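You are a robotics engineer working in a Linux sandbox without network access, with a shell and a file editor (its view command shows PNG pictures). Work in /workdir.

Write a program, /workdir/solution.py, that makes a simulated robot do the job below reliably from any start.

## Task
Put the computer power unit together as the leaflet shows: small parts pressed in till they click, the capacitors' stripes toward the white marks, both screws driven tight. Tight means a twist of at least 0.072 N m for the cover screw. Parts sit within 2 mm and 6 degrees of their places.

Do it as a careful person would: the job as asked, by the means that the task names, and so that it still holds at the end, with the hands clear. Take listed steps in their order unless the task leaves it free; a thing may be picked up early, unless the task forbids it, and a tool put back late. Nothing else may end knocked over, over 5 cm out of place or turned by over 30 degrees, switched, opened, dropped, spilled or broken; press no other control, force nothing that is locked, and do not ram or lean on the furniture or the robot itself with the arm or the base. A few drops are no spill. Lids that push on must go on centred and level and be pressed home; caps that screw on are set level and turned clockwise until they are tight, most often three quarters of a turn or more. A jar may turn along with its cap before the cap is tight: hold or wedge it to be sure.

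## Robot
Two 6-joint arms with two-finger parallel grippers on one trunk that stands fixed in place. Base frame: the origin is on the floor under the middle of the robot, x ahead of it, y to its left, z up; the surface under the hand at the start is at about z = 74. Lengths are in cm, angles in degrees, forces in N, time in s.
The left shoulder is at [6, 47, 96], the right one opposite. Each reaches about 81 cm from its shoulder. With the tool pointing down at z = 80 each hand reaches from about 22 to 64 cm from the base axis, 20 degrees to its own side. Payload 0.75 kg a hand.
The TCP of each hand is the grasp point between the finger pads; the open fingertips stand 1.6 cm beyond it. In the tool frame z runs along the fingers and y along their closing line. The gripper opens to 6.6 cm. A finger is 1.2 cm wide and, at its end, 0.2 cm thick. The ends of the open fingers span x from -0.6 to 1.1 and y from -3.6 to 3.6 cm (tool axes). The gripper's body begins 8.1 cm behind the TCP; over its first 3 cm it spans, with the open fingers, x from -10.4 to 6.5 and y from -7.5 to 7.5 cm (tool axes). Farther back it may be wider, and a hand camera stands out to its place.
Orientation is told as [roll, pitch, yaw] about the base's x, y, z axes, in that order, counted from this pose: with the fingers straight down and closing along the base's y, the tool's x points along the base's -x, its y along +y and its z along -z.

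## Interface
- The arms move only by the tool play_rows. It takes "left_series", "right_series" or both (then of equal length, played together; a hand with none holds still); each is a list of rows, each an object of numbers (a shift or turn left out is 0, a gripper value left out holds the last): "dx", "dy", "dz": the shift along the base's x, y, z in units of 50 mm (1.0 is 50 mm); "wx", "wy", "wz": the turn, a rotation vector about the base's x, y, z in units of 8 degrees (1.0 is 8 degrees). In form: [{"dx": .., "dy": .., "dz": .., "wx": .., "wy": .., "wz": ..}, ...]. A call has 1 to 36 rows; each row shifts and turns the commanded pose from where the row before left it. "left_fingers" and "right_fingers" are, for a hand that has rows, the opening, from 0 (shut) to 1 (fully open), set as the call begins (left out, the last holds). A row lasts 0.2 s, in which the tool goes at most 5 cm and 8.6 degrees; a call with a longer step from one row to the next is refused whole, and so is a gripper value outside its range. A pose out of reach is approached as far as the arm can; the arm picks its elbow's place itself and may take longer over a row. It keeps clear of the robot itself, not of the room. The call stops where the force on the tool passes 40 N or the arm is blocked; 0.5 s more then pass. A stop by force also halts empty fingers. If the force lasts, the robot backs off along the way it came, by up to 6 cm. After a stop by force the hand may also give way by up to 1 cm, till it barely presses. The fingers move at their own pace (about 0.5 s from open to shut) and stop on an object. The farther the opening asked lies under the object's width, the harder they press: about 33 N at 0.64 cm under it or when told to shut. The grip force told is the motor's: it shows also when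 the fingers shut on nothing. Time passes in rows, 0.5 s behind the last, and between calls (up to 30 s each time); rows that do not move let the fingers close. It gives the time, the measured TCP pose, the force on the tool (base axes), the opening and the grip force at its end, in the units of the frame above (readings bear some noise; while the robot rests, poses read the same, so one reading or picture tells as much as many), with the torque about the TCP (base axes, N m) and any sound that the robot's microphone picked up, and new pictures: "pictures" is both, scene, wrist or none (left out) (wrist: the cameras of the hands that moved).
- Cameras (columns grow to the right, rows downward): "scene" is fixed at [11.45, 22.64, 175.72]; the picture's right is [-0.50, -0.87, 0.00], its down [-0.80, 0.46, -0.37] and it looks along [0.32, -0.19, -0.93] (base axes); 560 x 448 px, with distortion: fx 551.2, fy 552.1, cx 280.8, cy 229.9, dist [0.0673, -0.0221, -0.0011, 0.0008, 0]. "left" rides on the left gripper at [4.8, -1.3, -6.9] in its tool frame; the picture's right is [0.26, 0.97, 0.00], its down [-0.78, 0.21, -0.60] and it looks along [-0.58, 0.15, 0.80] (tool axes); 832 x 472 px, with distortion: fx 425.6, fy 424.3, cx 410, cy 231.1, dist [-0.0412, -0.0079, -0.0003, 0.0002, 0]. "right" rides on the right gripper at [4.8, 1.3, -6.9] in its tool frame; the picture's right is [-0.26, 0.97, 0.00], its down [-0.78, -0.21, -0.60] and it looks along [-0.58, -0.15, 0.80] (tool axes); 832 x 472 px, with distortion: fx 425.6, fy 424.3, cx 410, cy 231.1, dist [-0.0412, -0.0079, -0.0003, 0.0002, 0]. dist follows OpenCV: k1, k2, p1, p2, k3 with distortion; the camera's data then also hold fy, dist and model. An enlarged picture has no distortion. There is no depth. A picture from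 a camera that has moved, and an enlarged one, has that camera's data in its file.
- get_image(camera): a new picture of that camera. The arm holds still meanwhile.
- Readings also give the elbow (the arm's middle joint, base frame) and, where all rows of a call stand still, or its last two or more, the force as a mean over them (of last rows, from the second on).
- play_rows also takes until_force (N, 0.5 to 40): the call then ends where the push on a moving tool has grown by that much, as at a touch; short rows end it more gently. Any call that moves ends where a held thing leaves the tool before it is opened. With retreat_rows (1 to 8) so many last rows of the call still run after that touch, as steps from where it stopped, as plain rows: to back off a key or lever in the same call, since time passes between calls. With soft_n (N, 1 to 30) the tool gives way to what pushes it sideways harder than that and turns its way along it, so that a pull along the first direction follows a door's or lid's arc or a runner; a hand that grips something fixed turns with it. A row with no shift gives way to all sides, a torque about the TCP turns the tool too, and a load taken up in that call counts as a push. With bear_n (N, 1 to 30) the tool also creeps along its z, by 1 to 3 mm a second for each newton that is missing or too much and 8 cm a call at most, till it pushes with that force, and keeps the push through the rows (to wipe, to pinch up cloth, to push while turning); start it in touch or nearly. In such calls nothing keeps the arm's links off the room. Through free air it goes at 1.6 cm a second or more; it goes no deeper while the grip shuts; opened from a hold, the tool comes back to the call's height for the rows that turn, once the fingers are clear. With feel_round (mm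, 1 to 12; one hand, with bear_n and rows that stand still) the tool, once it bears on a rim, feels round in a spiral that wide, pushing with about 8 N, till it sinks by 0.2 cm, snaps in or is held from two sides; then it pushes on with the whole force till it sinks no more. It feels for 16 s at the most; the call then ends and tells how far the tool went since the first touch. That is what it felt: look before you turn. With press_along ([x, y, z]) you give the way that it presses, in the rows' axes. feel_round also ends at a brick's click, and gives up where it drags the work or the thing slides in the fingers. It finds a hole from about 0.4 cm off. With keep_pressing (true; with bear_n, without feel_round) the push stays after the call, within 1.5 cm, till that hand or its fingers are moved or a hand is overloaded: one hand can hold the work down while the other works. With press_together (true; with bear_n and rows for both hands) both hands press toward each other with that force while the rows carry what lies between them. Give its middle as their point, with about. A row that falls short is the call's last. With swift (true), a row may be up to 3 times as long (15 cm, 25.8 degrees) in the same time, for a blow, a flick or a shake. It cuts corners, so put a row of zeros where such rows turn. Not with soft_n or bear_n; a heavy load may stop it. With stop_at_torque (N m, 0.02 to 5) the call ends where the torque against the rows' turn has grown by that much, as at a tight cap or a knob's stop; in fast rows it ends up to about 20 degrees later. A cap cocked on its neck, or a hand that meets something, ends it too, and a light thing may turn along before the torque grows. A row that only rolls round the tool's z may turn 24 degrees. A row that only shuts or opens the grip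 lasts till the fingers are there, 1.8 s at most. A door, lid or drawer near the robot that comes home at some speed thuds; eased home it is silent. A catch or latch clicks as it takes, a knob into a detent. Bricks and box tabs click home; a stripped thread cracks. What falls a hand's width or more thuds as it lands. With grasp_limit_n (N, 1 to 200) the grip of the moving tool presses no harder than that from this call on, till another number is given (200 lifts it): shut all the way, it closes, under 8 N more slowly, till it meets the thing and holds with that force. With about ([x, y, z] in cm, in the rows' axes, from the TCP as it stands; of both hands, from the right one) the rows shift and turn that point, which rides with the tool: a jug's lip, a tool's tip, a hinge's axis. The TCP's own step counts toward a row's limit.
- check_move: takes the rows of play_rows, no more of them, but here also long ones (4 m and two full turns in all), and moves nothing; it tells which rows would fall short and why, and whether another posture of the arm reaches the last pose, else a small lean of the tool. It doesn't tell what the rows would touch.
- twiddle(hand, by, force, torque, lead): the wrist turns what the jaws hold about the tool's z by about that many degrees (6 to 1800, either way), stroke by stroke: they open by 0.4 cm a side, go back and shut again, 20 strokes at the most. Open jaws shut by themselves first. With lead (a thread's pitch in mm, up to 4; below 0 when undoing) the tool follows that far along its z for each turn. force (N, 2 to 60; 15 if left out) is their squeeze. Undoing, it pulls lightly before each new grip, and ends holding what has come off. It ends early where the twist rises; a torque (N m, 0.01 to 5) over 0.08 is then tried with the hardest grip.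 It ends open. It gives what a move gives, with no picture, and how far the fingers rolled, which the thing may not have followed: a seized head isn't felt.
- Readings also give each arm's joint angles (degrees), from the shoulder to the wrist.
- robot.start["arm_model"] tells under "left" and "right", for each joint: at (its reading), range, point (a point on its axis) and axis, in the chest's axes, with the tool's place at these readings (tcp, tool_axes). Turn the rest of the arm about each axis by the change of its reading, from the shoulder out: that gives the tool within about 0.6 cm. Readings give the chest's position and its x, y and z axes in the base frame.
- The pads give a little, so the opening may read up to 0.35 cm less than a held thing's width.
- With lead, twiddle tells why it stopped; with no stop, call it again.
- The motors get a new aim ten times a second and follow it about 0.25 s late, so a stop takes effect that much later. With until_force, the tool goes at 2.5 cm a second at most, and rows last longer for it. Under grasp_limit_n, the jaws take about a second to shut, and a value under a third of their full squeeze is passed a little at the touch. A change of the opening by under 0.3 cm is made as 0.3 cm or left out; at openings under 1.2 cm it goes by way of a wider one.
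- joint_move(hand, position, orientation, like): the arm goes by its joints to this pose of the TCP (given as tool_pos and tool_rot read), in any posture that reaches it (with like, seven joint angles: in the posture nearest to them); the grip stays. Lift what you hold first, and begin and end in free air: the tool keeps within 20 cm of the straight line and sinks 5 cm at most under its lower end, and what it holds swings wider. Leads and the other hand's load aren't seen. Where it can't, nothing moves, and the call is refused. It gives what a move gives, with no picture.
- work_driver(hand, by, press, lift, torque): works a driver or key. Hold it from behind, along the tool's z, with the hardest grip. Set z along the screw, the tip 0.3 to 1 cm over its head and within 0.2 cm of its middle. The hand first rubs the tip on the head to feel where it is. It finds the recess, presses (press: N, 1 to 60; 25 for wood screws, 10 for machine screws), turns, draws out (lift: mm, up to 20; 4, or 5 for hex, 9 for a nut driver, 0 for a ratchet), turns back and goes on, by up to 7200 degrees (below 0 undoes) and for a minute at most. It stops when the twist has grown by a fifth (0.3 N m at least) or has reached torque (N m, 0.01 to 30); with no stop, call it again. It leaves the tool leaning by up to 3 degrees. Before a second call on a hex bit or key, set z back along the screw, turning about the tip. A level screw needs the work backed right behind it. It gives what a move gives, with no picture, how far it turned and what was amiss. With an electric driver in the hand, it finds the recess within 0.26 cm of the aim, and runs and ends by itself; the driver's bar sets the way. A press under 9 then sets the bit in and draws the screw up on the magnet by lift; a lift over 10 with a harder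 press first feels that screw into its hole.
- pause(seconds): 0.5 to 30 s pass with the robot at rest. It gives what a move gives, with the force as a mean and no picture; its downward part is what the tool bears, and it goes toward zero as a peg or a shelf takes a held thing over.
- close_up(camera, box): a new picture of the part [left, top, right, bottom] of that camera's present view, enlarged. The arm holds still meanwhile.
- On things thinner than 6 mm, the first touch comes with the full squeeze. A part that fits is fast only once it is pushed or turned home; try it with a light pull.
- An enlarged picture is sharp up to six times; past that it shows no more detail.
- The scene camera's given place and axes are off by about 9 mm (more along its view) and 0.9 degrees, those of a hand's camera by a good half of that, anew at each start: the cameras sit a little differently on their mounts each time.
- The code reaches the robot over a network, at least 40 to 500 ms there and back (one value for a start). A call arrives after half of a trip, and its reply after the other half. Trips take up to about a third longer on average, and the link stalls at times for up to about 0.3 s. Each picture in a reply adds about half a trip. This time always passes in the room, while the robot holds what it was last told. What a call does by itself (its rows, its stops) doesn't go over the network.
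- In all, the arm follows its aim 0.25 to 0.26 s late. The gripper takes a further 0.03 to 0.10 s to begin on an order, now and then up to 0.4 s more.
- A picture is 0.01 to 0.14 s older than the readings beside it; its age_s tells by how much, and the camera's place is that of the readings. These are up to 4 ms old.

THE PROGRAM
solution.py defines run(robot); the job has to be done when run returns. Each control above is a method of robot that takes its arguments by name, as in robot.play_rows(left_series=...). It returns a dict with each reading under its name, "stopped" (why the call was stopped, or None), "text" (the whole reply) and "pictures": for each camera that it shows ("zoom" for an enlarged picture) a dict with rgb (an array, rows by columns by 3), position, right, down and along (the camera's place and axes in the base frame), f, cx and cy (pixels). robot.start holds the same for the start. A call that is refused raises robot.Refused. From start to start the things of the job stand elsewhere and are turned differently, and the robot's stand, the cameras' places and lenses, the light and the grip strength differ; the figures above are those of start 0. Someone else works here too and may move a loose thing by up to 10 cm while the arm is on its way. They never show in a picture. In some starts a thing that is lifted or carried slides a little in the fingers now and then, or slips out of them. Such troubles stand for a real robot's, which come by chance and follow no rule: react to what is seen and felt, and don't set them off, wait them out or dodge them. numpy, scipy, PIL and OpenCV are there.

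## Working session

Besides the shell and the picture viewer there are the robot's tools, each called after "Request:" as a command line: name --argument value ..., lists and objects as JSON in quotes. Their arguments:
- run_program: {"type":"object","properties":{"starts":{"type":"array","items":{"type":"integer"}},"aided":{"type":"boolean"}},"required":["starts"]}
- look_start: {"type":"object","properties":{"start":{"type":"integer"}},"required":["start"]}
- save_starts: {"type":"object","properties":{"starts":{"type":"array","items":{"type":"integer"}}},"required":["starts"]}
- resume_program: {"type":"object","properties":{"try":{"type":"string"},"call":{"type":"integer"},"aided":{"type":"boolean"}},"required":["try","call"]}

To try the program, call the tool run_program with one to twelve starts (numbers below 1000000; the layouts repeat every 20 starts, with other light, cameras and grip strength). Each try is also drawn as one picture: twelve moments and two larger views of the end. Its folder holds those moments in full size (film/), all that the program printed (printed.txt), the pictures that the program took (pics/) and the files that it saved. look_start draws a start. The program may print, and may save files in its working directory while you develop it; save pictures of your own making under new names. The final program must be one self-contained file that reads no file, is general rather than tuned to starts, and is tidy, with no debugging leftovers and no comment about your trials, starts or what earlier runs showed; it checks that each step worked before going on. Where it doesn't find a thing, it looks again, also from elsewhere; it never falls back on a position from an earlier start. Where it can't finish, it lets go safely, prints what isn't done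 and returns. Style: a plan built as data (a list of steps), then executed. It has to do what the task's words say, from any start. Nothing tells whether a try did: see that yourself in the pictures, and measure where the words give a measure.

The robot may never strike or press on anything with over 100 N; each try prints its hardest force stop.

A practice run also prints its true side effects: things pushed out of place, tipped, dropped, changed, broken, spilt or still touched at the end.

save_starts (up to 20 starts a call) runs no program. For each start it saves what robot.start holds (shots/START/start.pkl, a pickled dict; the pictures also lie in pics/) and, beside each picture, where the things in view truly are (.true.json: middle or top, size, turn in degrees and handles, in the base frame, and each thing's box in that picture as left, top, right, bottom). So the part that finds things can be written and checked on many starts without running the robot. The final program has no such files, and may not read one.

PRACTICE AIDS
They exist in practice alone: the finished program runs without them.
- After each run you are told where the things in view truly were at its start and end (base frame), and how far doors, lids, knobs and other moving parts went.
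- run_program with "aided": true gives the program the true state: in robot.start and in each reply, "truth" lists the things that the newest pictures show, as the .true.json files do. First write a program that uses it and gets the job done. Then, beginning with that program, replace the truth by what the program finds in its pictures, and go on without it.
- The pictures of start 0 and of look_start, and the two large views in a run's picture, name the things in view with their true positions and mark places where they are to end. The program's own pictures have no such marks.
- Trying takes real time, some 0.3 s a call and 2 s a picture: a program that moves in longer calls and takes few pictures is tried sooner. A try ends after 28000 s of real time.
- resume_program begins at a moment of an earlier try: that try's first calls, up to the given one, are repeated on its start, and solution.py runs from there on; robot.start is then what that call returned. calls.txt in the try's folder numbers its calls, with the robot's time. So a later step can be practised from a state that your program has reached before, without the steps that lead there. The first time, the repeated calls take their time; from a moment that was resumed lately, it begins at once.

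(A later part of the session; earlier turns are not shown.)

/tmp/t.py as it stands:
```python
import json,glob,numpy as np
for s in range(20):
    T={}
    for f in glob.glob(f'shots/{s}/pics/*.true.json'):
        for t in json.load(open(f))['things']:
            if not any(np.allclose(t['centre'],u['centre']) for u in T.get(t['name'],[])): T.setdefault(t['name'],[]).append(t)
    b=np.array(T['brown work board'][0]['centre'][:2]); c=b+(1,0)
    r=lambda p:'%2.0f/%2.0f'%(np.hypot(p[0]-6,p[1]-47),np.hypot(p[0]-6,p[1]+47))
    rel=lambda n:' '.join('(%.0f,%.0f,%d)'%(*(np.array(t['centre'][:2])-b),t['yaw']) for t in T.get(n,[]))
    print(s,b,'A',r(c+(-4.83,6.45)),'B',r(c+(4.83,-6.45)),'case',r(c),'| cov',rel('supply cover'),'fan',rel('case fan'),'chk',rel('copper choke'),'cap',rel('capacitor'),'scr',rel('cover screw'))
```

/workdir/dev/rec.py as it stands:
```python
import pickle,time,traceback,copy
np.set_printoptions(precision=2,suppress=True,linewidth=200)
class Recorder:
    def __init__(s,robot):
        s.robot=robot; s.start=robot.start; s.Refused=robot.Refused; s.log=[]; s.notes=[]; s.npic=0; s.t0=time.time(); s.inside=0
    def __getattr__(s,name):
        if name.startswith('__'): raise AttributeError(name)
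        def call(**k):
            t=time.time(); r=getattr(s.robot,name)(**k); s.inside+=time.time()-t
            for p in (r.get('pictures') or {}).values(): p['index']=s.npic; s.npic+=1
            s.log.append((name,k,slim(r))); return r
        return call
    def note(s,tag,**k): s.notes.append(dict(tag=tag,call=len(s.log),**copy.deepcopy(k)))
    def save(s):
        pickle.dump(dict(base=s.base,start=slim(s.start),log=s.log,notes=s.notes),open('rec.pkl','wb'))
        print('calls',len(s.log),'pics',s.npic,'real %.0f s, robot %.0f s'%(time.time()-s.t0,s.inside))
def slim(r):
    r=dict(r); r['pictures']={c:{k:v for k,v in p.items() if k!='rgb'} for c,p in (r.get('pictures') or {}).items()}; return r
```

```bash
cd /workdir && cat src/d_vision.py src/c_models.py
```

```text
# ---------------------------------------------------------------- seeing
# Things are found by drawing their meshes as a camera should see them and moving
# them until the drawn edges lie on the edges in the picture.

# A mesh that rides on the pose named frame; a blind one only hides what is behind it.
Body = namedtuple('Body', 'mesh frame offset blind', defaults=(np.eye(4), False))
# A belief that frame lies at mean, relative to parent; spread is the covariance in the parent's axes.
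Belief = namedtuple('Belief', 'frame parent mean spread')

OPPONENT = np.array([[0.3, 0.3, 0.3], [1.0, 0.0, -1.0], [0.58, -1.16, 0.58]], np.float32)
PAINT_RGB = np.array([paint[:3] for paint in PAINTS.values()], np.float32)
PAINT_SURE = np.array([paint[3] for paint in PAINTS.values()])


def tones(rgb):
    """Brightness and two hues on a log scale, where casts and shadows are mere offsets."""
    return np.log(np.asarray(rgb, np.float32) + 14.0) @ OPPONENT.T


def look_up(image, pixels):
    flat = np.asarray(pixels, np.float32).reshape(-1, 2)
    padded = np.zeros((-(-len(flat) // 4096) * 4096 or 4096, 2), np.float32)
    padded[:len(flat)] = flat
    values = cv2.remap(image, padded.reshape(-1, 4096, 2), None, cv2.INTER_LINEAR, borderMode=cv2.BORDER_REPLICATE)
    return values.reshape(len(padded), -1)[:len(flat)].reshape(pixels.shape[:-1] + image.shape[2:])


def spread_of(*deviations):
    return np.diag(np.square(np.asarray(deviations, float)))


def both(rotation):
    return np.kron(np.eye(2), rotation[:3, :3])


def lever(arm):
    """Takes a step about one point to the same step about a point arm away."""
    result = np.eye(6)
    result[:3, 3:] = np.radians(np.cross(np.eye(3), arm).T)
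    return result


class View:
    """A picture without distortion, from a camera that rides at mount on the pose named frame."""

    def __init__(self, picture, frame, mount, bodies=()):
        self.frame, self.mount, self.bodies = frame, mount, list(bodies)
        self.f, self.centre = float(picture['f']), np.array([picture['cx'], picture['cy']], float)
        self.rgb = np.ascontiguousarray(picture['rgb'])
        self.height, self.width = self.rgb.shape[:2]
        self.zoom = math.sqrt(self.f / 425)
        if 'dist' in picture:
            lens = np.array([[self.f, 0, self.centre[0]], [0, picture['fy'], self.centre[1]], [0, 0, 1]])
            ideal = np.array([[self.f, 0, self.centre[0]], [0, self.f, self.centre[1]], [0, 0, 1]])
            maps = cv2.initUndistortRectifyMap(lens, np.asarray(picture['dist'], float), None, ideal,
                                               (self.width, self.height), cv2.CV_32FC1)
            self.rgb = cv2.remap(self.rgb, *maps, cv2.INTER_CUBIC, borderMode=cv2.BORDER_REPLICATE)
        self.tones = tones(cv2.GaussianBlur(self.rgb.astype(np.float32), (0, 0), 0.7))

    def camera(self, poses):
        return poses[self.frame] @ self.mount

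    def pixels(self, local):
        return self.f * local[..., :2] / np.maximum(local[..., 2:], 0.05) + self.centre

    def project(self, poses, points):
        return self.pixels(carry(inverse(self.camera(poses)), points))

    def on_level(self, poses, pixels, height):
        """Where the rays through these pixels meet a level plane."""
        camera = self.camera(poses)
        pixels = np.asarray(pixels, float)
        rays = np.concatenate([(pixels - self.centre) / self.f, np.ones(pixels.shape[:-1] + (1,))], -1) @ camera[:3, :3].T
        return camera[:3, 3] + rays * ((height - camera[2, 3]) / np.minimum(rays[..., 2:], -1e-3))

    def holds(self, pixels, margin=0):
        return ((pixels >= margin) & (pixels <= (self.width - 1 - margin, self.height - 1 - margin))).all(-1)


def ranges(starts, counts):
    """The runs start, start + 1, ... joined, and the run that each number belongs to."""
    run = np.repeat(np.arange(len(counts)), counts)
    return np.arange(len(run)) + np.repeat(starts - np.cumsum(counts) + counts, counts), run


def rasterize(view, triangles):
    """Index (-1 for none) and depth of the nearest triangle at each pixel."""
    width, height = view.width, view.height
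    seen = view.pixels(triangles)
    ahead = triangles[..., 2].min(1) > 0.05
    low, high = seen.min(1), seen.max(1)
    top = np.where(ahead, np.clip(np.ceil(low[:, 1]), 0, height), 0).astype(int)
    bottom = np.where(ahead, np.clip(np.floor(high[:, 1]) + 1, 0, height), height).astype(int)
    borders = np.cross(np.roll(triangles, -1, 1), np.roll(triangles, -2, 1))
    volume = np.einsum('ij,ij->i', triangles[:, 0], borders[:, 0])
    shown = (volume < -1e-9) & (triangles[..., 2].max(1) > 0.05) & ~(ahead & ((high[:, 0] < 0) | (low[:, 0] > width)))
    borders /= np.where(shown, volume, 1.0)[:, None, None]
    rows, face = ranges(top, np.where(shown, bottom - top, 0))
    slope = borders[face, :, 0] / view.f
    level = (borders[face, :, 1] * ((rows - view.centre[1]) / view.f)[:, None] + borders[face, :, 2]
             - slope * view.centre[0])
    slope = np.where(np.abs(slope) < 1e-12, 1e-12, slope)
    crossing = -level / slope
    left = np.clip(np.ceil(np.where(slope > 0, crossing, -1e9).max(1) - 1e-6), 0, width).astype(int)
    right = np.clip(np.floor(np.where(slope < 0, crossing, 1e9).min(1) + 1e-6) + 1, 0, width).astype(int)
    columns, span = ranges(left, np.maximum(right - left, 0))
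    nearness = slope.sum(1)[span] * columns + level.sum(1)[span]
    keys = np.zeros(width * height, np.int64)
    np.maximum.at(keys, (rows * width)[span] + columns, ((nearness * 1e9).astype(np.int64) << 20) + face[span] + 1)
    keys = keys.reshape(height, width)
    return (keys & 0xFFFFF) - 1, 1e9 / np.maximum(keys >> 20, 1e5)


class Drawing:
    """What a view should show, with points sampled along the edges that are in plain sight."""

    def __init__(self, view, bodies, poses, spacing=5.0):
        bodies = bodies + view.bodies
        self.view, self.bodies = view, bodies
        to_camera = inverse(view.camera(poses))
        places = [poses[body.frame] @ body.offset for body in bodies]
        points = [carry(to_camera @ place, body.mesh.points) for body, place in zip(bodies, places)]
        triangles = [p[body.mesh.faces] for body, p in zip(bodies, points)]
        face, self.depth = rasterize(view, np.vstack(triangles))
        upward = np.concatenate([body.mesh.normals @ place[2, :3] for body, place in zip(bodies, places)] + [[1.0]])
        paint = np.concatenate([body.mesh.paint for body in bodies] + [[list(PAINTS).index('table')]])
        owner = np.repeat(np.r_[np.arange(len(bodies)), -1], [len(t) for t in triangles] + [1])
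        self.face_rgb = PAINT_RGB[paint] * (0.62 + 0.38 * np.clip(upward, -0.3, 1.0))[:, None]
        self.face, self.owner, self.paint = face, owner[face], paint[face]
        blind = np.array([body.blind for body in bodies] + [False])
        self.hidden = cv2.dilate(blind[self.owner].astype(np.uint8), np.ones((7, 7), np.uint8)) > 0

        found = [self.sample(k, points[k], triangles[k], spacing) for k, body in enumerate(bodies) if not body.blind]
        body, edge, part, local, direction = (np.concatenate(column) for column in zip(*found))
        at = view.pixels(local)
        along = view.pixels(local + 0.01 * direction) - at
        normal = along[:, ::-1] * (1, -1) / np.maximum(np.linalg.norm(along, axis=1, keepdims=True), 1e-9)
        beside = np.rint(at[:, None] + normal[:, None] * np.array([-2.6, -1.1, 1.1, 2.6])[:, None]).astype(int)
        column, row = beside[..., 0], beside[..., 1]
        faces = face[row, column]
        shade = tones(self.face_rgb)[faces]
        contrast = (shade[:, 2] + shade[:, 3] - shade[:, 0] - shade[:, 1]) / 2
        strength = np.linalg.norm(contrast, axis=1)
        paints = paint[faces]
        depths = self.depth[row[:, 1:3], column[:, 1:3]]
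        stepped = np.abs(depths[:, 0] - depths[:, 1]) > 0.4
        keep = ((depths.max(1) > local[:, 2] * (1 - 2.5 / view.f) - 0.04)
                & (owner[faces[:, 1:3]] == body[:, None]).any(1) & ~self.hidden[row, column].any(1)
                & (paints[:, 0] == paints[:, 1]) & (paints[:, 2] == paints[:, 3])
                & ((strength > 0.08) | stepped))
        unlike = paints[:, 1] != paints[:, 2]
        sure = PAINT_SURE[paints[:, 1:3]].all(1)
        self.trust = np.where(unlike, np.where(sure, 1.0, 0.7), 0.35)[keep]
        self.signed = (sure & (strength > np.where(unlike, 0.15, 0.25)))[keep]
        self.contrast = (np.where(strength[:, None] > 0.08, contrast, X) / np.maximum(strength, 0.08)[:, None])[keep]
        self.contrast /= np.linalg.norm(self.contrast, axis=1, keepdims=True)
        self.body, self.edge, self.part, self.normal = body[keep], edge[keep], part[keep], normal[keep]
        self.frames = np.array([b.frame for b in bodies])[self.body]
        self.anchored = local[keep]
        for frame in set(self.frames):
            mine = self.frames == frame
            self.anchored[mine] = carry(inverse(to_camera @ poses[frame]), self.anchored[mine])
        self.targets = self.scores = self.fit = None

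    def sample(self, index, points, triangles, spacing):
        mesh, view = self.bodies[index].mesh, self.view
        facing = np.einsum('ij,ij->i', np.cross(triangles[:, 1], triangles[:, 2]), triangles[:, 0]) < 0
        sides = facing[mesh.sides]
        edges = np.flatnonzero(np.where(mesh.sharp, sides.any(1), sides[:, 0] != sides[:, 1]))
        a, b = points[mesh.edges[edges, 0]], points[mesh.edges[edges, 1]]
        length = np.linalg.norm(view.pixels(a) - view.pixels(b), axis=1) / spacing
        counts = np.minimum(np.floor(length + (edges * 0.618) % 1), 600).astype(int)
        step, run = ranges(np.zeros(len(edges), int), counts)
        part = (step + 0.5) / counts[run]
        local = a[run] + part[:, None] * (b - a)[run]
        keep = (local[:, 2] > 1.0) & view.holds(view.pixels(local), 5)
        direction = (b - a) / np.maximum(np.linalg.norm(b - a, axis=1, keepdims=True), 1e-9)
        return np.full(keep.sum(), index), edges[run][keep], part[keep], local[keep], direction[run][keep]

    def image(self):
        return self.face_rgb[self.face]

    def locate(self, poses):
        """The edge points in the world, in the camera's axes and in the picture."""
        world = np.empty_like(self.anchored)
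        for frame in set(self.frames):
            mine = self.frames == frame
            world[mine] = carry(poses[frame], self.anchored[mine])
        local = carry(inverse(self.view.camera(poses)), world)
        return world, local, self.view.pixels(local)

    def share(self, frame):
        """For each point: 1 if it rides on the frame, -1 if the camera does, 0 if both or neither."""
        return (self.frames == frame).astype(float) - (self.view.frame == frame)

    def drift(self, poses, local):
        """How each point moves in the picture for a shift in the world."""
        axes = self.view.camera(poses)[:3, :3].T
        return (axes[:2] - (local[:, :2] / local[:, 2:])[:, :, None] * axes[2]) * (self.view.f / local[:, 2])[:, None, None]

    def match(self, poses, reach):
        """Note the likeliest edges in the picture within reach pixels across each point."""
        at = self.locate(poses)[2]
        steps = np.arange(-int(reach) - 2, int(reach) + 3)
        line = at[:, None] + self.normal[:, None] * steps[:, None]
        along = 1.6 * self.normal[:, None, ::-1] * (1, -1)
        profile = look_up(self.view.tones, np.stack([line - along, line, line + along])).mean(0)
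        change = profile[:, 2:] - profile[:, :-2]
        size = np.linalg.norm(change, axis=2)
        agreed = np.einsum('ijk,ik->ij', change, self.contrast)
        response = np.where(self.signed[:, None], agreed - 0.3 * np.sqrt(np.maximum(size**2 - agreed**2, 0)), size)
        before, here, after = response[:, :-2], response[:, 1:-1], response[:, 2:]
        peaks = np.where((here >= before) & (here > after), here - np.where(self.signed, 0.015, 0.03)[:, None], 0)
        best = np.argsort(-peaks, axis=1)[:, :4]
        before, here, after, peaks = (np.take_along_axis(v, best, 1) for v in (before, here, after, peaks))
        offset = steps[2:-2][best] + np.clip((after - before) / np.maximum(2 * (2 * here - before - after), 1e-6), -0.5, 0.5)
        self.targets = np.einsum('ij,ij->i', at, self.normal)[:, None] + offset
        peaks = np.maximum(peaks, 0) * self.view.holds(at, 2)[:, None]
        self.scores = peaks / (peaks + 0.08)

    def pull(self, poses, names, blur):
        """Normal equations of this view for the free poses, with matches weighed at blur pixels."""
        world, local, at = self.locate(poses)
        misses = self.targets - np.einsum('ij,ij->i', at, self.normal)[:, None]
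        width = np.hypot(blur * self.view.zoom, 0.015 * self.view.f / local[:, 2])
        shares = self.scores**2 * np.exp(-0.5 * (misses / width[:, None])**2)
        total = shares.sum(1)
        self.fit = total / (total + 0.06)
        self.miss = (shares * misses).sum(1) / np.maximum(total, 1e-12)
        weight = self.trust * self.fit
        crowd = np.bincount(self.body, weight, len(self.bodies))[self.body]
        self.weight = 0.25 * weight / (1.0 + crowd / 60.0) / width**2
        across = np.einsum('ij,ijk->ik', self.normal, self.drift(poses, local))
        rows = np.hstack([self.share(name)[:, None] * np.c_[across, np.radians(np.cross(world - poses[name][:3, 3], across))]
                          for name in names])
        return rows.T @ (rows * self.weight[:, None]), rows.T @ (self.weight * self.miss)


def belief_pull(belief, poses, names):
    """The miss of a belief and its change with each free pose, in the parent's axes."""
    parent, child = poses[belief.parent], poses[belief.frame]
    axes = both(parent).T
    rows = np.zeros((6, 6 * len(names)))
    for k, name in enumerate(names):
        if name == belief.frame:
            rows[:, 6 * k:6 * k + 6] = axes
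        elif name == belief.parent:
            rows[:, 6 * k:6 * k + 6] = -axes @ lever(child[:3, 3] - parent[:3, 3])
    return axes @ gap(child, parent @ belief.mean), rows


class Fit:
    """Poses that best explain some views, given beliefs about the free ones."""

    def __init__(self, views, bodies, poses, beliefs):
        self.views, self.bodies, self.poses, self.beliefs = views, bodies, dict(poses), beliefs
        self.names = list(dict.fromkeys(belief.frame for belief in beliefs))
        self.drawings, self.spread = [], None

    def draw(self):
        self.drawings = [Drawing(view, self.bodies, self.poses) for view in self.views]
        return self

    def equations(self, blur=None):
        matrix, vector = np.zeros((6 * len(self.names),) * 2), np.zeros(6 * len(self.names))
        for belief in self.beliefs:
            miss, rows = belief_pull(belief, self.poses, self.names)
            weighed = rows.T @ np.linalg.inv(belief.spread)
            matrix, vector = matrix + weighed @ rows, vector + weighed @ miss
        for drawing in self.drawings if blur else ():
            more = drawing.pull(self.poses, self.names, blur)
            matrix, vector = matrix + more[0], vector + more[1]
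        return matrix, vector

    def move(self, step):
        for name, part in zip(self.names, step.reshape(-1, 6)):
            self.poses[name] = nudged(self.poses[name], part)

    def carry_along(self, frame, moved):
        """Put a frame at a new pose, together with the frames that rest on it."""
        change = moved @ inverse(self.poses[frame])
        for name in self.riders(frame):
            self.poses[name] = change @ self.poses[name]

    def riders(self, frame):
        return [frame] + [name for b in self.beliefs if b.parent == frame for name in self.riders(b.frame)]

    def settle(self, reach, finest=0.8):
        for drawing in self.drawings:
            drawing.match(self.poses, reach * drawing.view.zoom)
        for blur in np.geomspace(max(reach / 2.5, finest), max(finest, reach / 10), 8):
            matrix, vector = self.equations(blur)
            self.move(np.linalg.solve(matrix, vector))
        self.spread = np.linalg.inv(matrix)
        return self

    def refine(self, *reaches):
        for reach in reaches:
            self.draw().settle(reach)
        return self

    def search(self, frame, spread, scales=(6.0, 3.0), tries=1500):
        """Move one pose to the best of many drawn at random, comparing blurred pictures."""
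        random = np.random.default_rng(0)
        for scale in scales:
            probes = [self.probe(drawing, frame, scale) for drawing in self.draw().drawings]
            probes = [probe for probe in probes if len(probe[1])]
            if not probes:
                break
            weights = np.linalg.inv(spread)
            steps = random.multivariate_normal(np.zeros(6), spread, tries)
            steps[0] = 0
            for shrink in (0.3, 0.15, 0.07, 0.0):
                score = sum(self.likeness(steps, *probe) for probe in probes) / len(probes)
                score -= 0.002 * np.einsum('ij,jk,ik->i', steps, weights, steps)
                best = steps[np.argsort(-score)[:20]]
                steps = np.vstack([best, np.repeat(best, tries // 40, 0)])
                steps[20:] += shrink * random.multivariate_normal(np.zeros(6), spread, len(steps) - 20)
            self.carry_along(frame, nudged(self.poses[frame], best[0]))
            spread = spread * 0.16
        return self

    def probe(self, drawing, frame, scale):
        def slopes(image):
            soft = cv2.GaussianBlur(cv2.resize(image, None, fx=0.5, fy=0.5, interpolation=cv2.INTER_AREA), (0, 0), scale / 2)
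            slope = np.dstack([cv2.Sobel(soft, cv2.CV_32F, 1, 0), cv2.Sobel(soft, cv2.CV_32F, 0, 1)]) * scale / 8
            return slope / (np.linalg.norm(slope, axis=2, keepdims=True) + 0.06)

        world, local, at = drawing.locate(self.poses)
        share = sum(drawing.share(name) for name in self.riders(frame))
        drift = drawing.drift(self.poses, local) * share[:, None, None]
        motion = np.concatenate([drift, np.radians(np.cross((world - self.poses[frame][:3, 3])[:, None], drift))], 2)
        moving = np.flatnonzero((share != 0) & drawing.view.holds(at, 2))
        moving = moving[::max(1, len(moving) // 400)]
        expected = slopes(tones(drawing.image()))[tuple((at[moving, ::-1] / 2).astype(int).T)]
        seen = np.pad(slopes(drawing.view.tones), ((1, 1), (1, 1), (0, 0)))
        return seen, at[moving], motion[moving], expected * drawing.trust[moving, None]

    @staticmethod
    def likeness(steps, seen, at, motion, expected):
        moved = (at.ravel() + steps @ motion.reshape(-1, 6).T).reshape(len(steps), -1, 2) / 2 + 1.25
        column = np.clip(moved[..., 0], 0, seen.shape[1] - 1).astype(int)
        row = np.clip(moved[..., 1], 0, seen.shape[0] - 1).astype(int)
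        return np.einsum('ijk,jk->i', seen[row, column], expected) / max(np.square(expected).sum(), 1e-6)

    def support(self, *frames):
        """Which share of the edges of some frames' bodies (or of all) was found, and how many there are."""
        found = count = 0.0
        for drawing in self.drawings:
            mine = np.isin(drawing.frames, frames, invert=not frames)
            found += (drawing.trust * drawing.fit)[mine].sum()
            count += drawing.trust[mine].sum()
        return found / max(count, 1.0), count

    def belief(self, frame, parent='world'):
        """What is now known of a frame, relative to a parent."""
        mean = inverse(self.poses[parent]) @ self.poses[frame]
        rows = belief_pull(Belief(frame, parent, mean, None), self.poses, self.names)[1]
        return Belief(frame, parent, mean, rows @ self.spread @ rows.T)
# ---------------------------------------------------------------- the kit
# The world's origin is the middle of the work board's top, with x away from the
# robot. Each part is drawn as it stands in the finished unit.


BOARD_HOLES = [(-5.61, 4.05), (-5.61, -4.05), (1.83, 4.05), (5.61, -4.05)]
BOARD_SEAT = (0, 0.64, 1.06)
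RINGS = [(4.35, 2.67), (4.35, -0.84)]
CHOKE_SOCKET = (-0.57, 2.96)
CARD_SLOT = (-3.38, -0.93)
FUSE_CLIPS = (-5.29, 1.37)
SCREW_HOLE = (-4.83, 6.47)
SPARE_RINGS = [(-5.99, 13.96), (-5.99, 19.97)]
SPARE_SOCKET = (-6.0, 26.5)
SCREW_STANDS = [(-9.01, -13.51), (-9.01, -18.51)]
DRIVER_STAND = (-9.03, -31.04)
FAN_SLOT = (-2.2, -5.99)


def flared_ring(at, foot, top, height, paint):
    """A ring; foot and top give its inner and outer radius."""
    return lathe([(foot[1], 0), (top[1], height), (top[0], height), (foot[0], 0)], paint, (*at, 0))


def tray(at, levels, paint):
    """An oblong socket; levels give half sizes and height, up the outside and down the inside."""
    points = np.array([(sx * a, sy * b, z) for a, b, z in levels for sx, sy in ((1, -1), (1, 1), (-1, 1), (-1, -1))])
    faces = [(len(points) - 4, len(points) - 3, len(points) - 2), (len(points) - 4, len(points) - 2, len(points) - 1)]
    for a in range(len(points) - 4):
        b = a // 4 * 4 + (a + 1) % 4
        faces += [(a, b, b + 4), (a, b + 4, a + 4)]
    return [(points + (*at, 0), np.array(faces), paint)]


def leaf(half_width, levels, paint):
    """A bent strip; levels give its inner x, outer x and height."""
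    return [solid for low, high in zip(levels, levels[1:]) for solid in
            hull([(x, y, level[2]) for level in (low, high) for x in level[:2] for y in (-half_width, half_width)], paint)]


def mirrored(solids):
    return [(points * (1, -1, 1), faces[:, ::-1], paint) for points, faces, paint in solids]


def bench_solids():
    solids = box((-15, 15), (-38, 38), (-1.15, 0), 'brown')
    solids += twice(sheet_at((14.16, 14.25), (-36, 36), 0.01, 'line'))
    solids += twice(sheet_at((-13, 13), (37.15, 37.25), 0.01, 'line'))
    fence = box((7.37, 8.07), (-7.57, 7.57), (0, 0.54), 'grey')
    fence += box((-8.08, 8.08), (7.62, 8.32), (0, 0.47), 'grey')
    solids += placed(twice(fence), (1, 0, 0))
    solids += placed(twice(box((-4, 4), (2.24, 3.21), (0, 1.12), 'grey')), (6, 16.97, 0))
    for at in SPARE_RINGS:
        solids += flared_ring(at, (1.16, 1.35), (1.3, 1.43), 0.4, 'grey')
    solids += tray(SPARE_SOCKET, [(1.46, 1.07, 0), (1.47, 1.08, 0.68), (1.47, 1.08, 0.68), (1.22, 0.78, 0.22)], 'grey')
    bracket = box((4.07, 4.38), (0.52, 1.63), (0, 0.78), 'grey') + box((3.26, 4.38), (1.33, 1.63), (0, 0.78), 'grey')
    solids += placed(twice(bracket + mirrored(bracket)), (6.03, 27.99, 0))
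    for at in SCREW_STANDS:
        solids += flared_ring(at, (0.22, 0.51), (0.22, 0.66), 0.64, 'grey')
    solids += flared_ring(DRIVER_STAND, (0.59, 1.29), (0.76, 1.3), 7.54, 'grey')
    clip = twice(leaf(0.25, [(0.39, 0.52, 0), (0.39, 0.52, 1.11), (0.45, 0.55, 1.36)], 'steel'))
    stop = leaf(0.31, [(1.72, 1.82, 0), (1.72, 1.82, 1.24), (1.75, 1.85, 1.37)], 'steel')
    solids += placed(twice(placed(clip, (0, 1.3, 0)) + placed(stop, rotation=90 * Z)), (-11.49, 17, 0))
    wall = leaf(1.42, [(0.36, 0.59, 0), (0.36, 0.59, 1.88)], 'grey')
    stop = leaf(0.43, [(1.74, 1.97, 0), (1.74, 1.97, 0.75)], 'grey')
    floor = box((-0.4, 0.4), (-1.75, 1.75), (0, 0.28), 'label')
    return solids + placed(twice(wall + placed(stop, rotation=90 * Z)) + floor, (-11.51, 26.51, 0))


def case_solids():
    solids = box((-7.21, 7.21), (-7.3, 7.3), (0, 0.19), 'steel')
    outline = [(6.94, 0), (6.94, 7.72), (6.61, 8.31)]
    solids += twice(hull([(s * x, y, z) for x, z in outline for s in (-1, 1) for y in (7.29, 7.51)], 'steel'))
    solids += sheet_at((-6.52, 6.52), (-4.26, 5.53), 0.27, 'ivory')
    for x, y in BOARD_HOLES:
        peg = [(0.46, 0.32), (0.46, 0.92), (0.2, 0.92), (0.2, 1.52), (0.08, 1.87), (0, 1.87)]
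        solids += lathe(peg, 'white', (x, y + BOARD_SEAT[1], 0), 12)
    tab = placed(box((-0.9, 0.9), (-0.91, 0.82), (-0.200, 0), 'steel') + dot(0, 0, 0.01, 0.27, 'hole'), (0, 0, 8.29))
    solids += twice(placed(tab, (*SCREW_HOLE, 0)))
    guide = placed(leaf(1.38, [(4.11, 4.32, 0.14), (4.11, 4.32, 4.43), (4.2, 4.38, 4.92)], 'black'), (0, -0.01, 0))
    lip = leaf(0.53, [(1.44, 1.62, 0.23), (1.44, 1.62, 4.57), (1.5, 1.64, 4.97)], 'black')
    guide += placed(lip, (3.83, 0, 0), 90 * Z)
    solids += placed(guide + [(p * (-1, 1, 1), f[:, ::-1], c) for p, f, c in guide], (*FAN_SLOT, 0))
    solids += rounded_box((3.04, 6.2), (-7.75, -5.6), (2.04, 4.4), 0.19, 'black')
    return solids + box((3.84, 5.38), (-7.8, -7.53), (5.37, 6.38), 'red')


def board_solids():
    solids = box((-6.15, 6.15), (-4.6, 4.6), (-0.26, 0), 'ochre')
    for x, y in BOARD_HOLES:
        solids += dot(x, y, 0.01, 0.24, 'hole')
    for x, y in RINGS:
        solids += patch([(x - 1.33, y, 0.01), (x - 2.18, y + 0.75, 0.01), (x - 2.18, y - 0.75, 0.01)], 'white')
        solids += flared_ring((x, y), (1.19, 1.32), (1.24, 1.36), 0.47, 'black')
    solids += tray(CHOKE_SOCKET, [(1.38, 0.91, 0), (1.41, 1.01, 0.63), (1.41, 0.9, 0.63), (1.18, 0.76, 0.06)], 'ivory')
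    solids += tray(CARD_SLOT, [(0.39, 1.77, 0), (0.42, 1.92, 0.71), (0.42, 1.92, 0.71), (0.13, 1.72, 0.05)], 'ivory')
    clip = twice(leaf(0.25, [(0.38, 0.51, 0), (0.38, 0.51, 1.12), (0.44, 0.53, 1.32)], 'brass'))
    stop = leaf(0.3, [(1.71, 1.81, 0), (1.71, 1.81, 1.0), (1.74, 1.83, 1.24)], 'brass')
    solids += placed(twice(placed(clip, (0, 1.3, 0)) + placed(stop, rotation=90 * Z)), (*FUSE_CLIPS, 0))
    solids += rounded_box((-1.55, 1.37), (-1.75, 0.47), (0.53, 3.93), 0.150, 'yellow')
    solids += rounded_box((-1.22, 0.98), (-2.12, 0.83), (0.24, 3.86), 0.100, 'slate')
    solids += box((-1.36, 1.16), (-2.13, 0.76), (0, 0.42), 'black')
    solids += box((-4.57, 4.66), (-3.83, -3.55), (0, 4.22), 'steel')
    for x in np.linspace(-4.48, 4.58, 12):
        solids += box((x - 0.090, x + 0.090), (-4.54, -3.86), (0, 4.2), 'steel')
    for x in (-1.21, 1.22):
        solids += box((x - 0.48, x + 0.48), (-3.51, -3.18), (0.31, 2.01), 'black')
    for x, y in ((-5.29, -1.84), (-4.99, -2.84)):
        solids += post(x, y, 0.35, (0, 0.82), 'blue', 16) + dot(x, y, 1.12, 0.38, 'silver')
    return solids


def fuse_solids():
    end = post(0, 0, 0.32, (0.98, 1.71), 'steel', 16)
    solids = post(0, 0, 0.31, (-0.98, 0.98), 'ivory', 16) + end + placed(end, rotation=180 * X)
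    return placed(solids, rotation=90 * X)


def choke_solids():
    angles = np.linspace(-np.pi, np.pi, 11)
    ring = lathe([(0.88 + 0.48 * np.cos(a), 0.53 * np.sin(a)) for a in angles], 'copper', sides=20)
    return box((-1.1, 1.1), (-0.71, 0.71), (0, 0.6), 'black') + placed(ring, (0, 0, 1.95), 90 * X)


def card_solids():
    solids = box((-0.09, 0.09), (-1.8, 1.8), (0.61, 4.63), 'green') + box((-0.09, 0.09), (-1.76, 1.76), (0, 0.61), 'brass')
    for y in (-0.8, 0.8):
        for z in (1.88, 3.7):
            solids += box((-0.26, 0.26), (y - 0.49, y + 0.49), (z - 0.39, z + 0.39), 'black')
    return solids


def capacitor_solids():
    profile = [(0, 0), (0.99, 0), (1.08, 0.1), (1.08, 3.89), (1.03, 3.99), (0, 3.99)]
    arc = [turn(angle * Z) @ -X for angle in np.linspace(-23.5, 23.5, 5)]
    stripe = [radius * way + z * Z for way in arc for radius, z in ((1.110, 0.3), (1.110, 4.030), (0.76, 0.3), (0.76, 4.030))]
    return lathe(profile, 'blue', sides=32) + dot(0, 0, 4.01, 0.79, 'silver') + hull(stripe, 'grey')


def fan_solids():
    outline = [(sx * (3.61 + 0.38 * np.cos(a)), y, 4.02 + sz * (3.61 + 0.38 * np.sin(a)))
               for sx in (-1, 1) for sz in (-1, 1) for a in np.linspace(0, np.pi / 2, 5) for y in (-1.26, 1.26)]
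    return hull(outline, 'black') + placed(dot(0, 0, 1.31, 1.26, 'orange'), (0, 0, 4.09), -90 * X)


def cover_solids():
    solids = placed(box((-7.19, 7.19), (-7.81, 7.81), (-0.150, 0), 'slate') + twice(dot(*SCREW_HOLE, 0.01, 0.3, 'hole')), (0, 0, 7.76))
    side = box((7.09, 7.21), (-7.5, 7.5), (0, 7.700), 'slate')
    side += patch([(7.250, -5.03, 1.45), (7.250, 5.03, 1.45), (7.250, 5.03, 6.48), (7.250, -5.03, 6.48)], 'label')
    for y in np.linspace(-3.26, 3.26, 12):
        solids += sheet_at((-1.46, 1.46), (y - 0.130, y + 0.130), 9.260, 'black')
    return solids + twice(side) + rounded_box((-2.08, 2.08), (-4.16, 4.16), (7.600, 9.250), 0.150, 'slate')


def screw_solids():
    return lathe([(0, -0.06), (0.08, -0.06), (0.24, 0.08), (0.24, 1.18), (0.44, 1.18), (0.44, 1.46), (0.34, 1.56), (0, 1.56)],
                 'zinc')


def driver_solids():
    solids = lathe([(0, 0), (0.12, 0), (0.28, 0.42), (0.28, 1.57)], 'black', sides=16)
    solids += lathe([(0.28, 1.56), (0.28, 10.400)], 'steel', sides=16)
    solids += lathe([(0, 10.31), (0.9, 10.31), (1.3, 10.85), (1.2, 12.76)], 'orange')
    solids += lathe([(1.25, 12.76), (1.38, 13.27), (1.62, 15.14), (1.62, 18.84)], 'black')
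    return solids + lathe([(1.64, 18.84), (1.65, 19.2), (1.56, 19.92), (0.93, 20.4), (0, 20.55)], 'orange')


def finger_solids():
    """The finger on the tool's +y side, with its tip on the plane y = 0."""
    tip = [(-0.2, 0, 1.600), (0.800, 0, 1.600), (-0.2, 0.16, 1.600), (0.800, 0.16, 1.600)]
    root = [(-2.01, 0.5, -3.600), (2.01, 0.49, -3.600)]
    root += [(-1.900, 2.300, -3.600), (1.82, 2.48, -3.600)]
    return hull(tip + root, 'black')


def knuckle_solids():
    root = corners((-2.000, 2.000), (0.500, 2.400), [-3.600])
    return hull(np.vstack([root, corners((-2.800, 2.800), (0.550, 3.200), (-7, -4.500))]), 'black')
```

```bash
cd /workdir && cat dev/full.py dev/t.py dev/mk.py; ls dev; ls runs | tail -30
```

```text
def short(T): return '(%.2f %.2f %.2f|%.0f %.0f %.0f)'%(*T[:3,3],*turn_vector(T))
import builtins
TRACE=[]
def print(*a,**k):
    t=' '.join(map(str,a)); TRACE.append(t)
    if not t.startswith(('  [','SNAP','Done','Not done')) and TRACE.count(t)==1: builtins.print(t[:1500 if 'Traceback' in t else 90],flush=True)
def trace(robot):
    G=globals()
    def say(*a): print('  [%d t%.0f]'%(len(robot.log)+robot.base,next((r['time'] for n,k,r in reversed(robot.log) if 'time' in r),0)),*a,flush=True)
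    def wrap(owner,name,tell):
        old=owner[name] if isinstance(owner,dict) else getattr(owner,name)
        def new(*a,**k):
            t=time.process_time(); r=old(*a,**k); m=tell(r,time.process_time()-t,*a,**k)
            if m: say(m)
            return r
        owner.__setitem__(name,new) if isinstance(owner,dict) else setattr(owner,name,new)
    def look(fit,t,S,arm,around=None,wide=True,focus=None):
        s='look %s%s reg %.2f/%d'%(arm.side[0],'w'*wide+'z'*(around is not None),*fit.support('world',*fit.riders('case')))
        if focus: s+=' %s %.2f/%d %s'%(focus,*fit.support(focus),short(inverse(S.pose_of('case'))@S.pose_of(focus)))
        return s+' pic %s'%fit.views[-1].index
    wrap(Scene,'look',look)
    wrap(Scene,'forget',lambda r,t,S,n:'FORGET '+n)
    wrap(G,'spot_part',lambda r,t,S,a,v,n:r and 'spotted %s %s'%(n,short(S.pose_of(n))))
    wrap(G,'plan_move',lambda m,t,S,n,*a:m and 'PLAN %s %s lean %.0f>%.0f w%.1f final %s to %s cpu %.0f'%(n,m.arm.side,*[math.degrees(math.acos(min(1,-(p@m.grasp.tool)[2,2]))) for p in (S.pose_of(n),m.target)],m.grasp.width,m.final,short(m.target),t))
    wrap(G,'trim',lambda r,t,a,g,p,*x:'trim left %s'%tip_error(a,g,p))
    wrap(G,'lower',lambda r,t,a,g,p,*x:'lower left %s F %s'%(tip_error(a,g,p),a.force))
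    wrap(G,'press',lambda r,t,a,p,m:'pressed clicks %d'%a.clicks)
    wrap(Hold,'pick',lambda r,t,H:'picked %s opening %.2f'%(H.name,H.arm.opening))
    wrap(G,'plan_fetch',lambda m,t,S,n:m and 'FETCH %s %s %s w%.1f span %.1f'%(n,m.arm.side,short(S.pose_of(n)@m.grasp.tool),m.grasp.width,m.grasp.span))
    wrap(G,'travel',lambda r,t,S,a,g,o=None:'travel %s %s q %s cpu %.1f'%(a.side,short(a.tool()),np.round(a.joints).astype(int),t))
    wrap(G,'examine',lambda r,t,S,n:'examined %s %s'%(n,short(S.pose_of(n))))
    wrap(G,'sits_right',lambda r,t,S,a,n,f:'sits_right %s %s'%(r,short(S.beliefs[n].mean)))
    wrap(G,'best_stroke',lambda r,t,*a:len(a[1])>8 and 'stroke %s'%(r,))
    wrap(G,'reckon_screw',lambda r,t,S,n,turned:'turned %.0f'%turned)
    wrap(Motors,'play',lambda r,t,a,*x,**k:(not r or 'heard' in a.reply['text']) and 'PLAY %s %s: %s'%(a.side,r,' | '.join(l for l in a.reply['text'].split('\n') if any(w in l for w in ('heard','stop','reach')))[:200]))
    tw=Driver.twists
    def twists(D,c,first,span,force):
        got=[]
        try:
            for x in tw(D,c,first,span,force): got.append(x[1]); yield x
        finally: say('twists from',first,'F',force,np.array(got))
    Driver.twists=twists
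    wrap(Driver,'stroke',lambda r,t,*a:'STROKE %s'%(r,))
    wrap(Driver,'seat',lambda r,t,D,head,angle:'seated %s'%(D.scene.pose_of('driver')[:3,3]-head()))
def run(robot):
    robot=Recorder(robot); instrument(robot); trace(robot)
    try:
        if 'STATE' in globals(): S=restore(robot,STATE); S.last_seen=getattr(S,'last_seen',{}); S.doubts=getattr(S,'doubts',[])
        else: S=Scene(robot)
        def snapped(k,f):
            def g(S,*a): f(S,*a); snapshot(S,'s%d'%k)
            return g
        carry_out(S,[(t,snapped(k,f),*a) for k,(t,f,*a) in enumerate(PLAN) if FIRST<=k<=LAST])
    except Exception: print(traceback.format_exc()[-1500:])
    robot.save(); open('trace.txt','w').write('\n'.join(TRACE)+'\n')
exec(open('/workdir/dev/off.py').read())
exec(open('/workdir/dev/rec.py').read()); exec(open('/workdir/dev/hooks.py').read())
def scene_at(run,name):
    R=loadrec(run); n=[n for n in R['notes'] if n['tag']=='snap' and n['name']==name][-1]
    rep=[r for c,k,r in R['log'][:n['call']] if 'left_tool_pos' in r][-1]
    return restore(Fake({'start':rep}),n['state'])
class Frozen(Scene):
    def __init__(s,note):
        s.P=note['poses']; s.arms={k:None for k in SIDES}; s.hold=None
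        s.beliefs={n:Belief(n,p,inverse(s.P[p])@s.P[n],spread_of(.1,.1,.1,2,2,2)) for n,p in note['parents'].items()}
    def pose_of(s,n): return s.P[n] if n in SIDES else Scene.pose_of(s,n)
def view_of(R,note,k=0): return View(picof(R,note['pics'][k]),note['side'],note['mount'],finger_bodies(note['side'],note['gape'],True))
def crop(v,poses,p,r=3.0,size=200):
    px=v.project(poses,np.array([p],float))[0]; d=norm(v.camera(poses)[:3,3]-p); h=max(int(r*v.f/d),4)
    M=np.float32([[size/2/h,0,size/2-px[0]*size/2/h],[0,size/2/h,size/2-px[1]*size/2/h]]); return cv2.warpAffine(v.rgb,M,(size,size),flags=cv2.INTER_CUBIC)
def all_pics(R): return [q for n,k,r in R['log'] for q in r['pictures'].values()]
def zooms_after(R,note):
    """enlarged pictures taken right after a look, from the same place"""
    out=[]; 
    for n,k,r in R['log'][note['call']:]:
        if n!='close_up': break
        out.append(View(picof(R,r['pictures']['zoom']),note['side'],note['mount'],finger_bodies(note['side'],note['gape'],True)))
    return out
def short(T): return '(%.2f %.2f %.2f|%.0f %.0f %.0f)'%(*T[:3,3],*turn_vector(T))
def zoomin(R,n,name,at=(0,0,0.4),size=(400,300),k=-1,scale=1.0,dots=True):
    f=refit(R,n).draw()
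    for d in f.drawings: d.match(f.poses,4*d.view.zoom); d.pull(f.poses,f.names,0.8)
    v=f.views[k]; im=overlay(f.drawings[k],f.poses) if dots else v.rgb
    px=v.project(f.poses,carry(f.poses[name],np.array([at],float)))[0]
    M=np.float32([[scale,0,size[0]/2-px[0]*scale],[0,scale,size[1]/2-px[1]*scale]]); return cv2.warpAffine(im,M,size,flags=cv2.INTER_AREA)
def note_of(R,pic): return [n for n in looks(R) if pic in n['pics']][-1]
"""mk.py [RUN SNAP] [last]: traced build of solution.py; with RUN and SNAP (sK) it resumes after that plan step."""
import sys,pickle,glob,base64,zlib,subprocess
a=sys.argv[1:]; text=''; first=0; x=[p for p in a if p.endswith('.py')]; a=[p for p in a if p not in x]
if len(a)>=2:
    run,name=a[:2]; a=a[2:]
    R=pickle.load(open(sorted(glob.glob(f'/workdir/runs/{run}*'))[0]+'/rec.pkl','rb'))
    n=[n for n in R['notes'] if n['tag']=='snap' and n['name']==name][-1]
    base=R.get('base',0)+n['call']; first=int(name[1:])+1 if name[1:].isdigit() else 0
    text='import base64,zlib\nSTATE=pickle.loads(zlib.decompress(base64.b64decode(%r)))\nRecorder.base=%d\n'%(base64.b64encode(zlib.compress(pickle.dumps(n['state']))),base)
    print('resume at call',base)
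open('/workdir/dev/state.py','w').write(text+'FIRST,LAST=%d,%d\n'%(first,int(a[0]) if a else 99))
subprocess.run(['python3','build.py','dev/rec.py','dev/hooks.py','dev/state.py','dev/full.py',*x],cwd='/workdir')
C0.pkl
c_models_0.py
c_models_1.py
cmd.py
collect1.py
collect2.py
data1.py
devlib.py
ed.py
env.py
fits006.py
full.py
hooks.py
leads.py
mk.py
mounts.pkl
mounts1.pkl
off.py
ortho.py
pl.py
plansim.py
plot.py
pnp0.py
rec.py
sag.py
scenecam1.pkl
scr.py
state.py
survey.pkl
t.py
t1.py
tools006.pkl
true006.pkl
true008.pkl
tune.py
why.py
x1.py
x10.py
x11.py
x12.py
x13.py
x14.py
x15.py
x16.py
x17.py
x18.py
x19.py
x2.py
x20.py
x3.py
x4.py
x5.py
x6.py
x7.py
x8.py
x9.py
x_body.py
030_start0
031_start0
032_start0
033_start0
034_start0
035_start0
036_start0
036_start16
037_start0
037_start1
037_start14
037_start15
037_start2
037_start4
037_start5
037_start9
038_start15
039_start20
039_start21
039_start22
039_start23
039_start24
039_start25
039_start26
039_start27
039_start28
039_start29
039_start30
039_start31
040_start1
```

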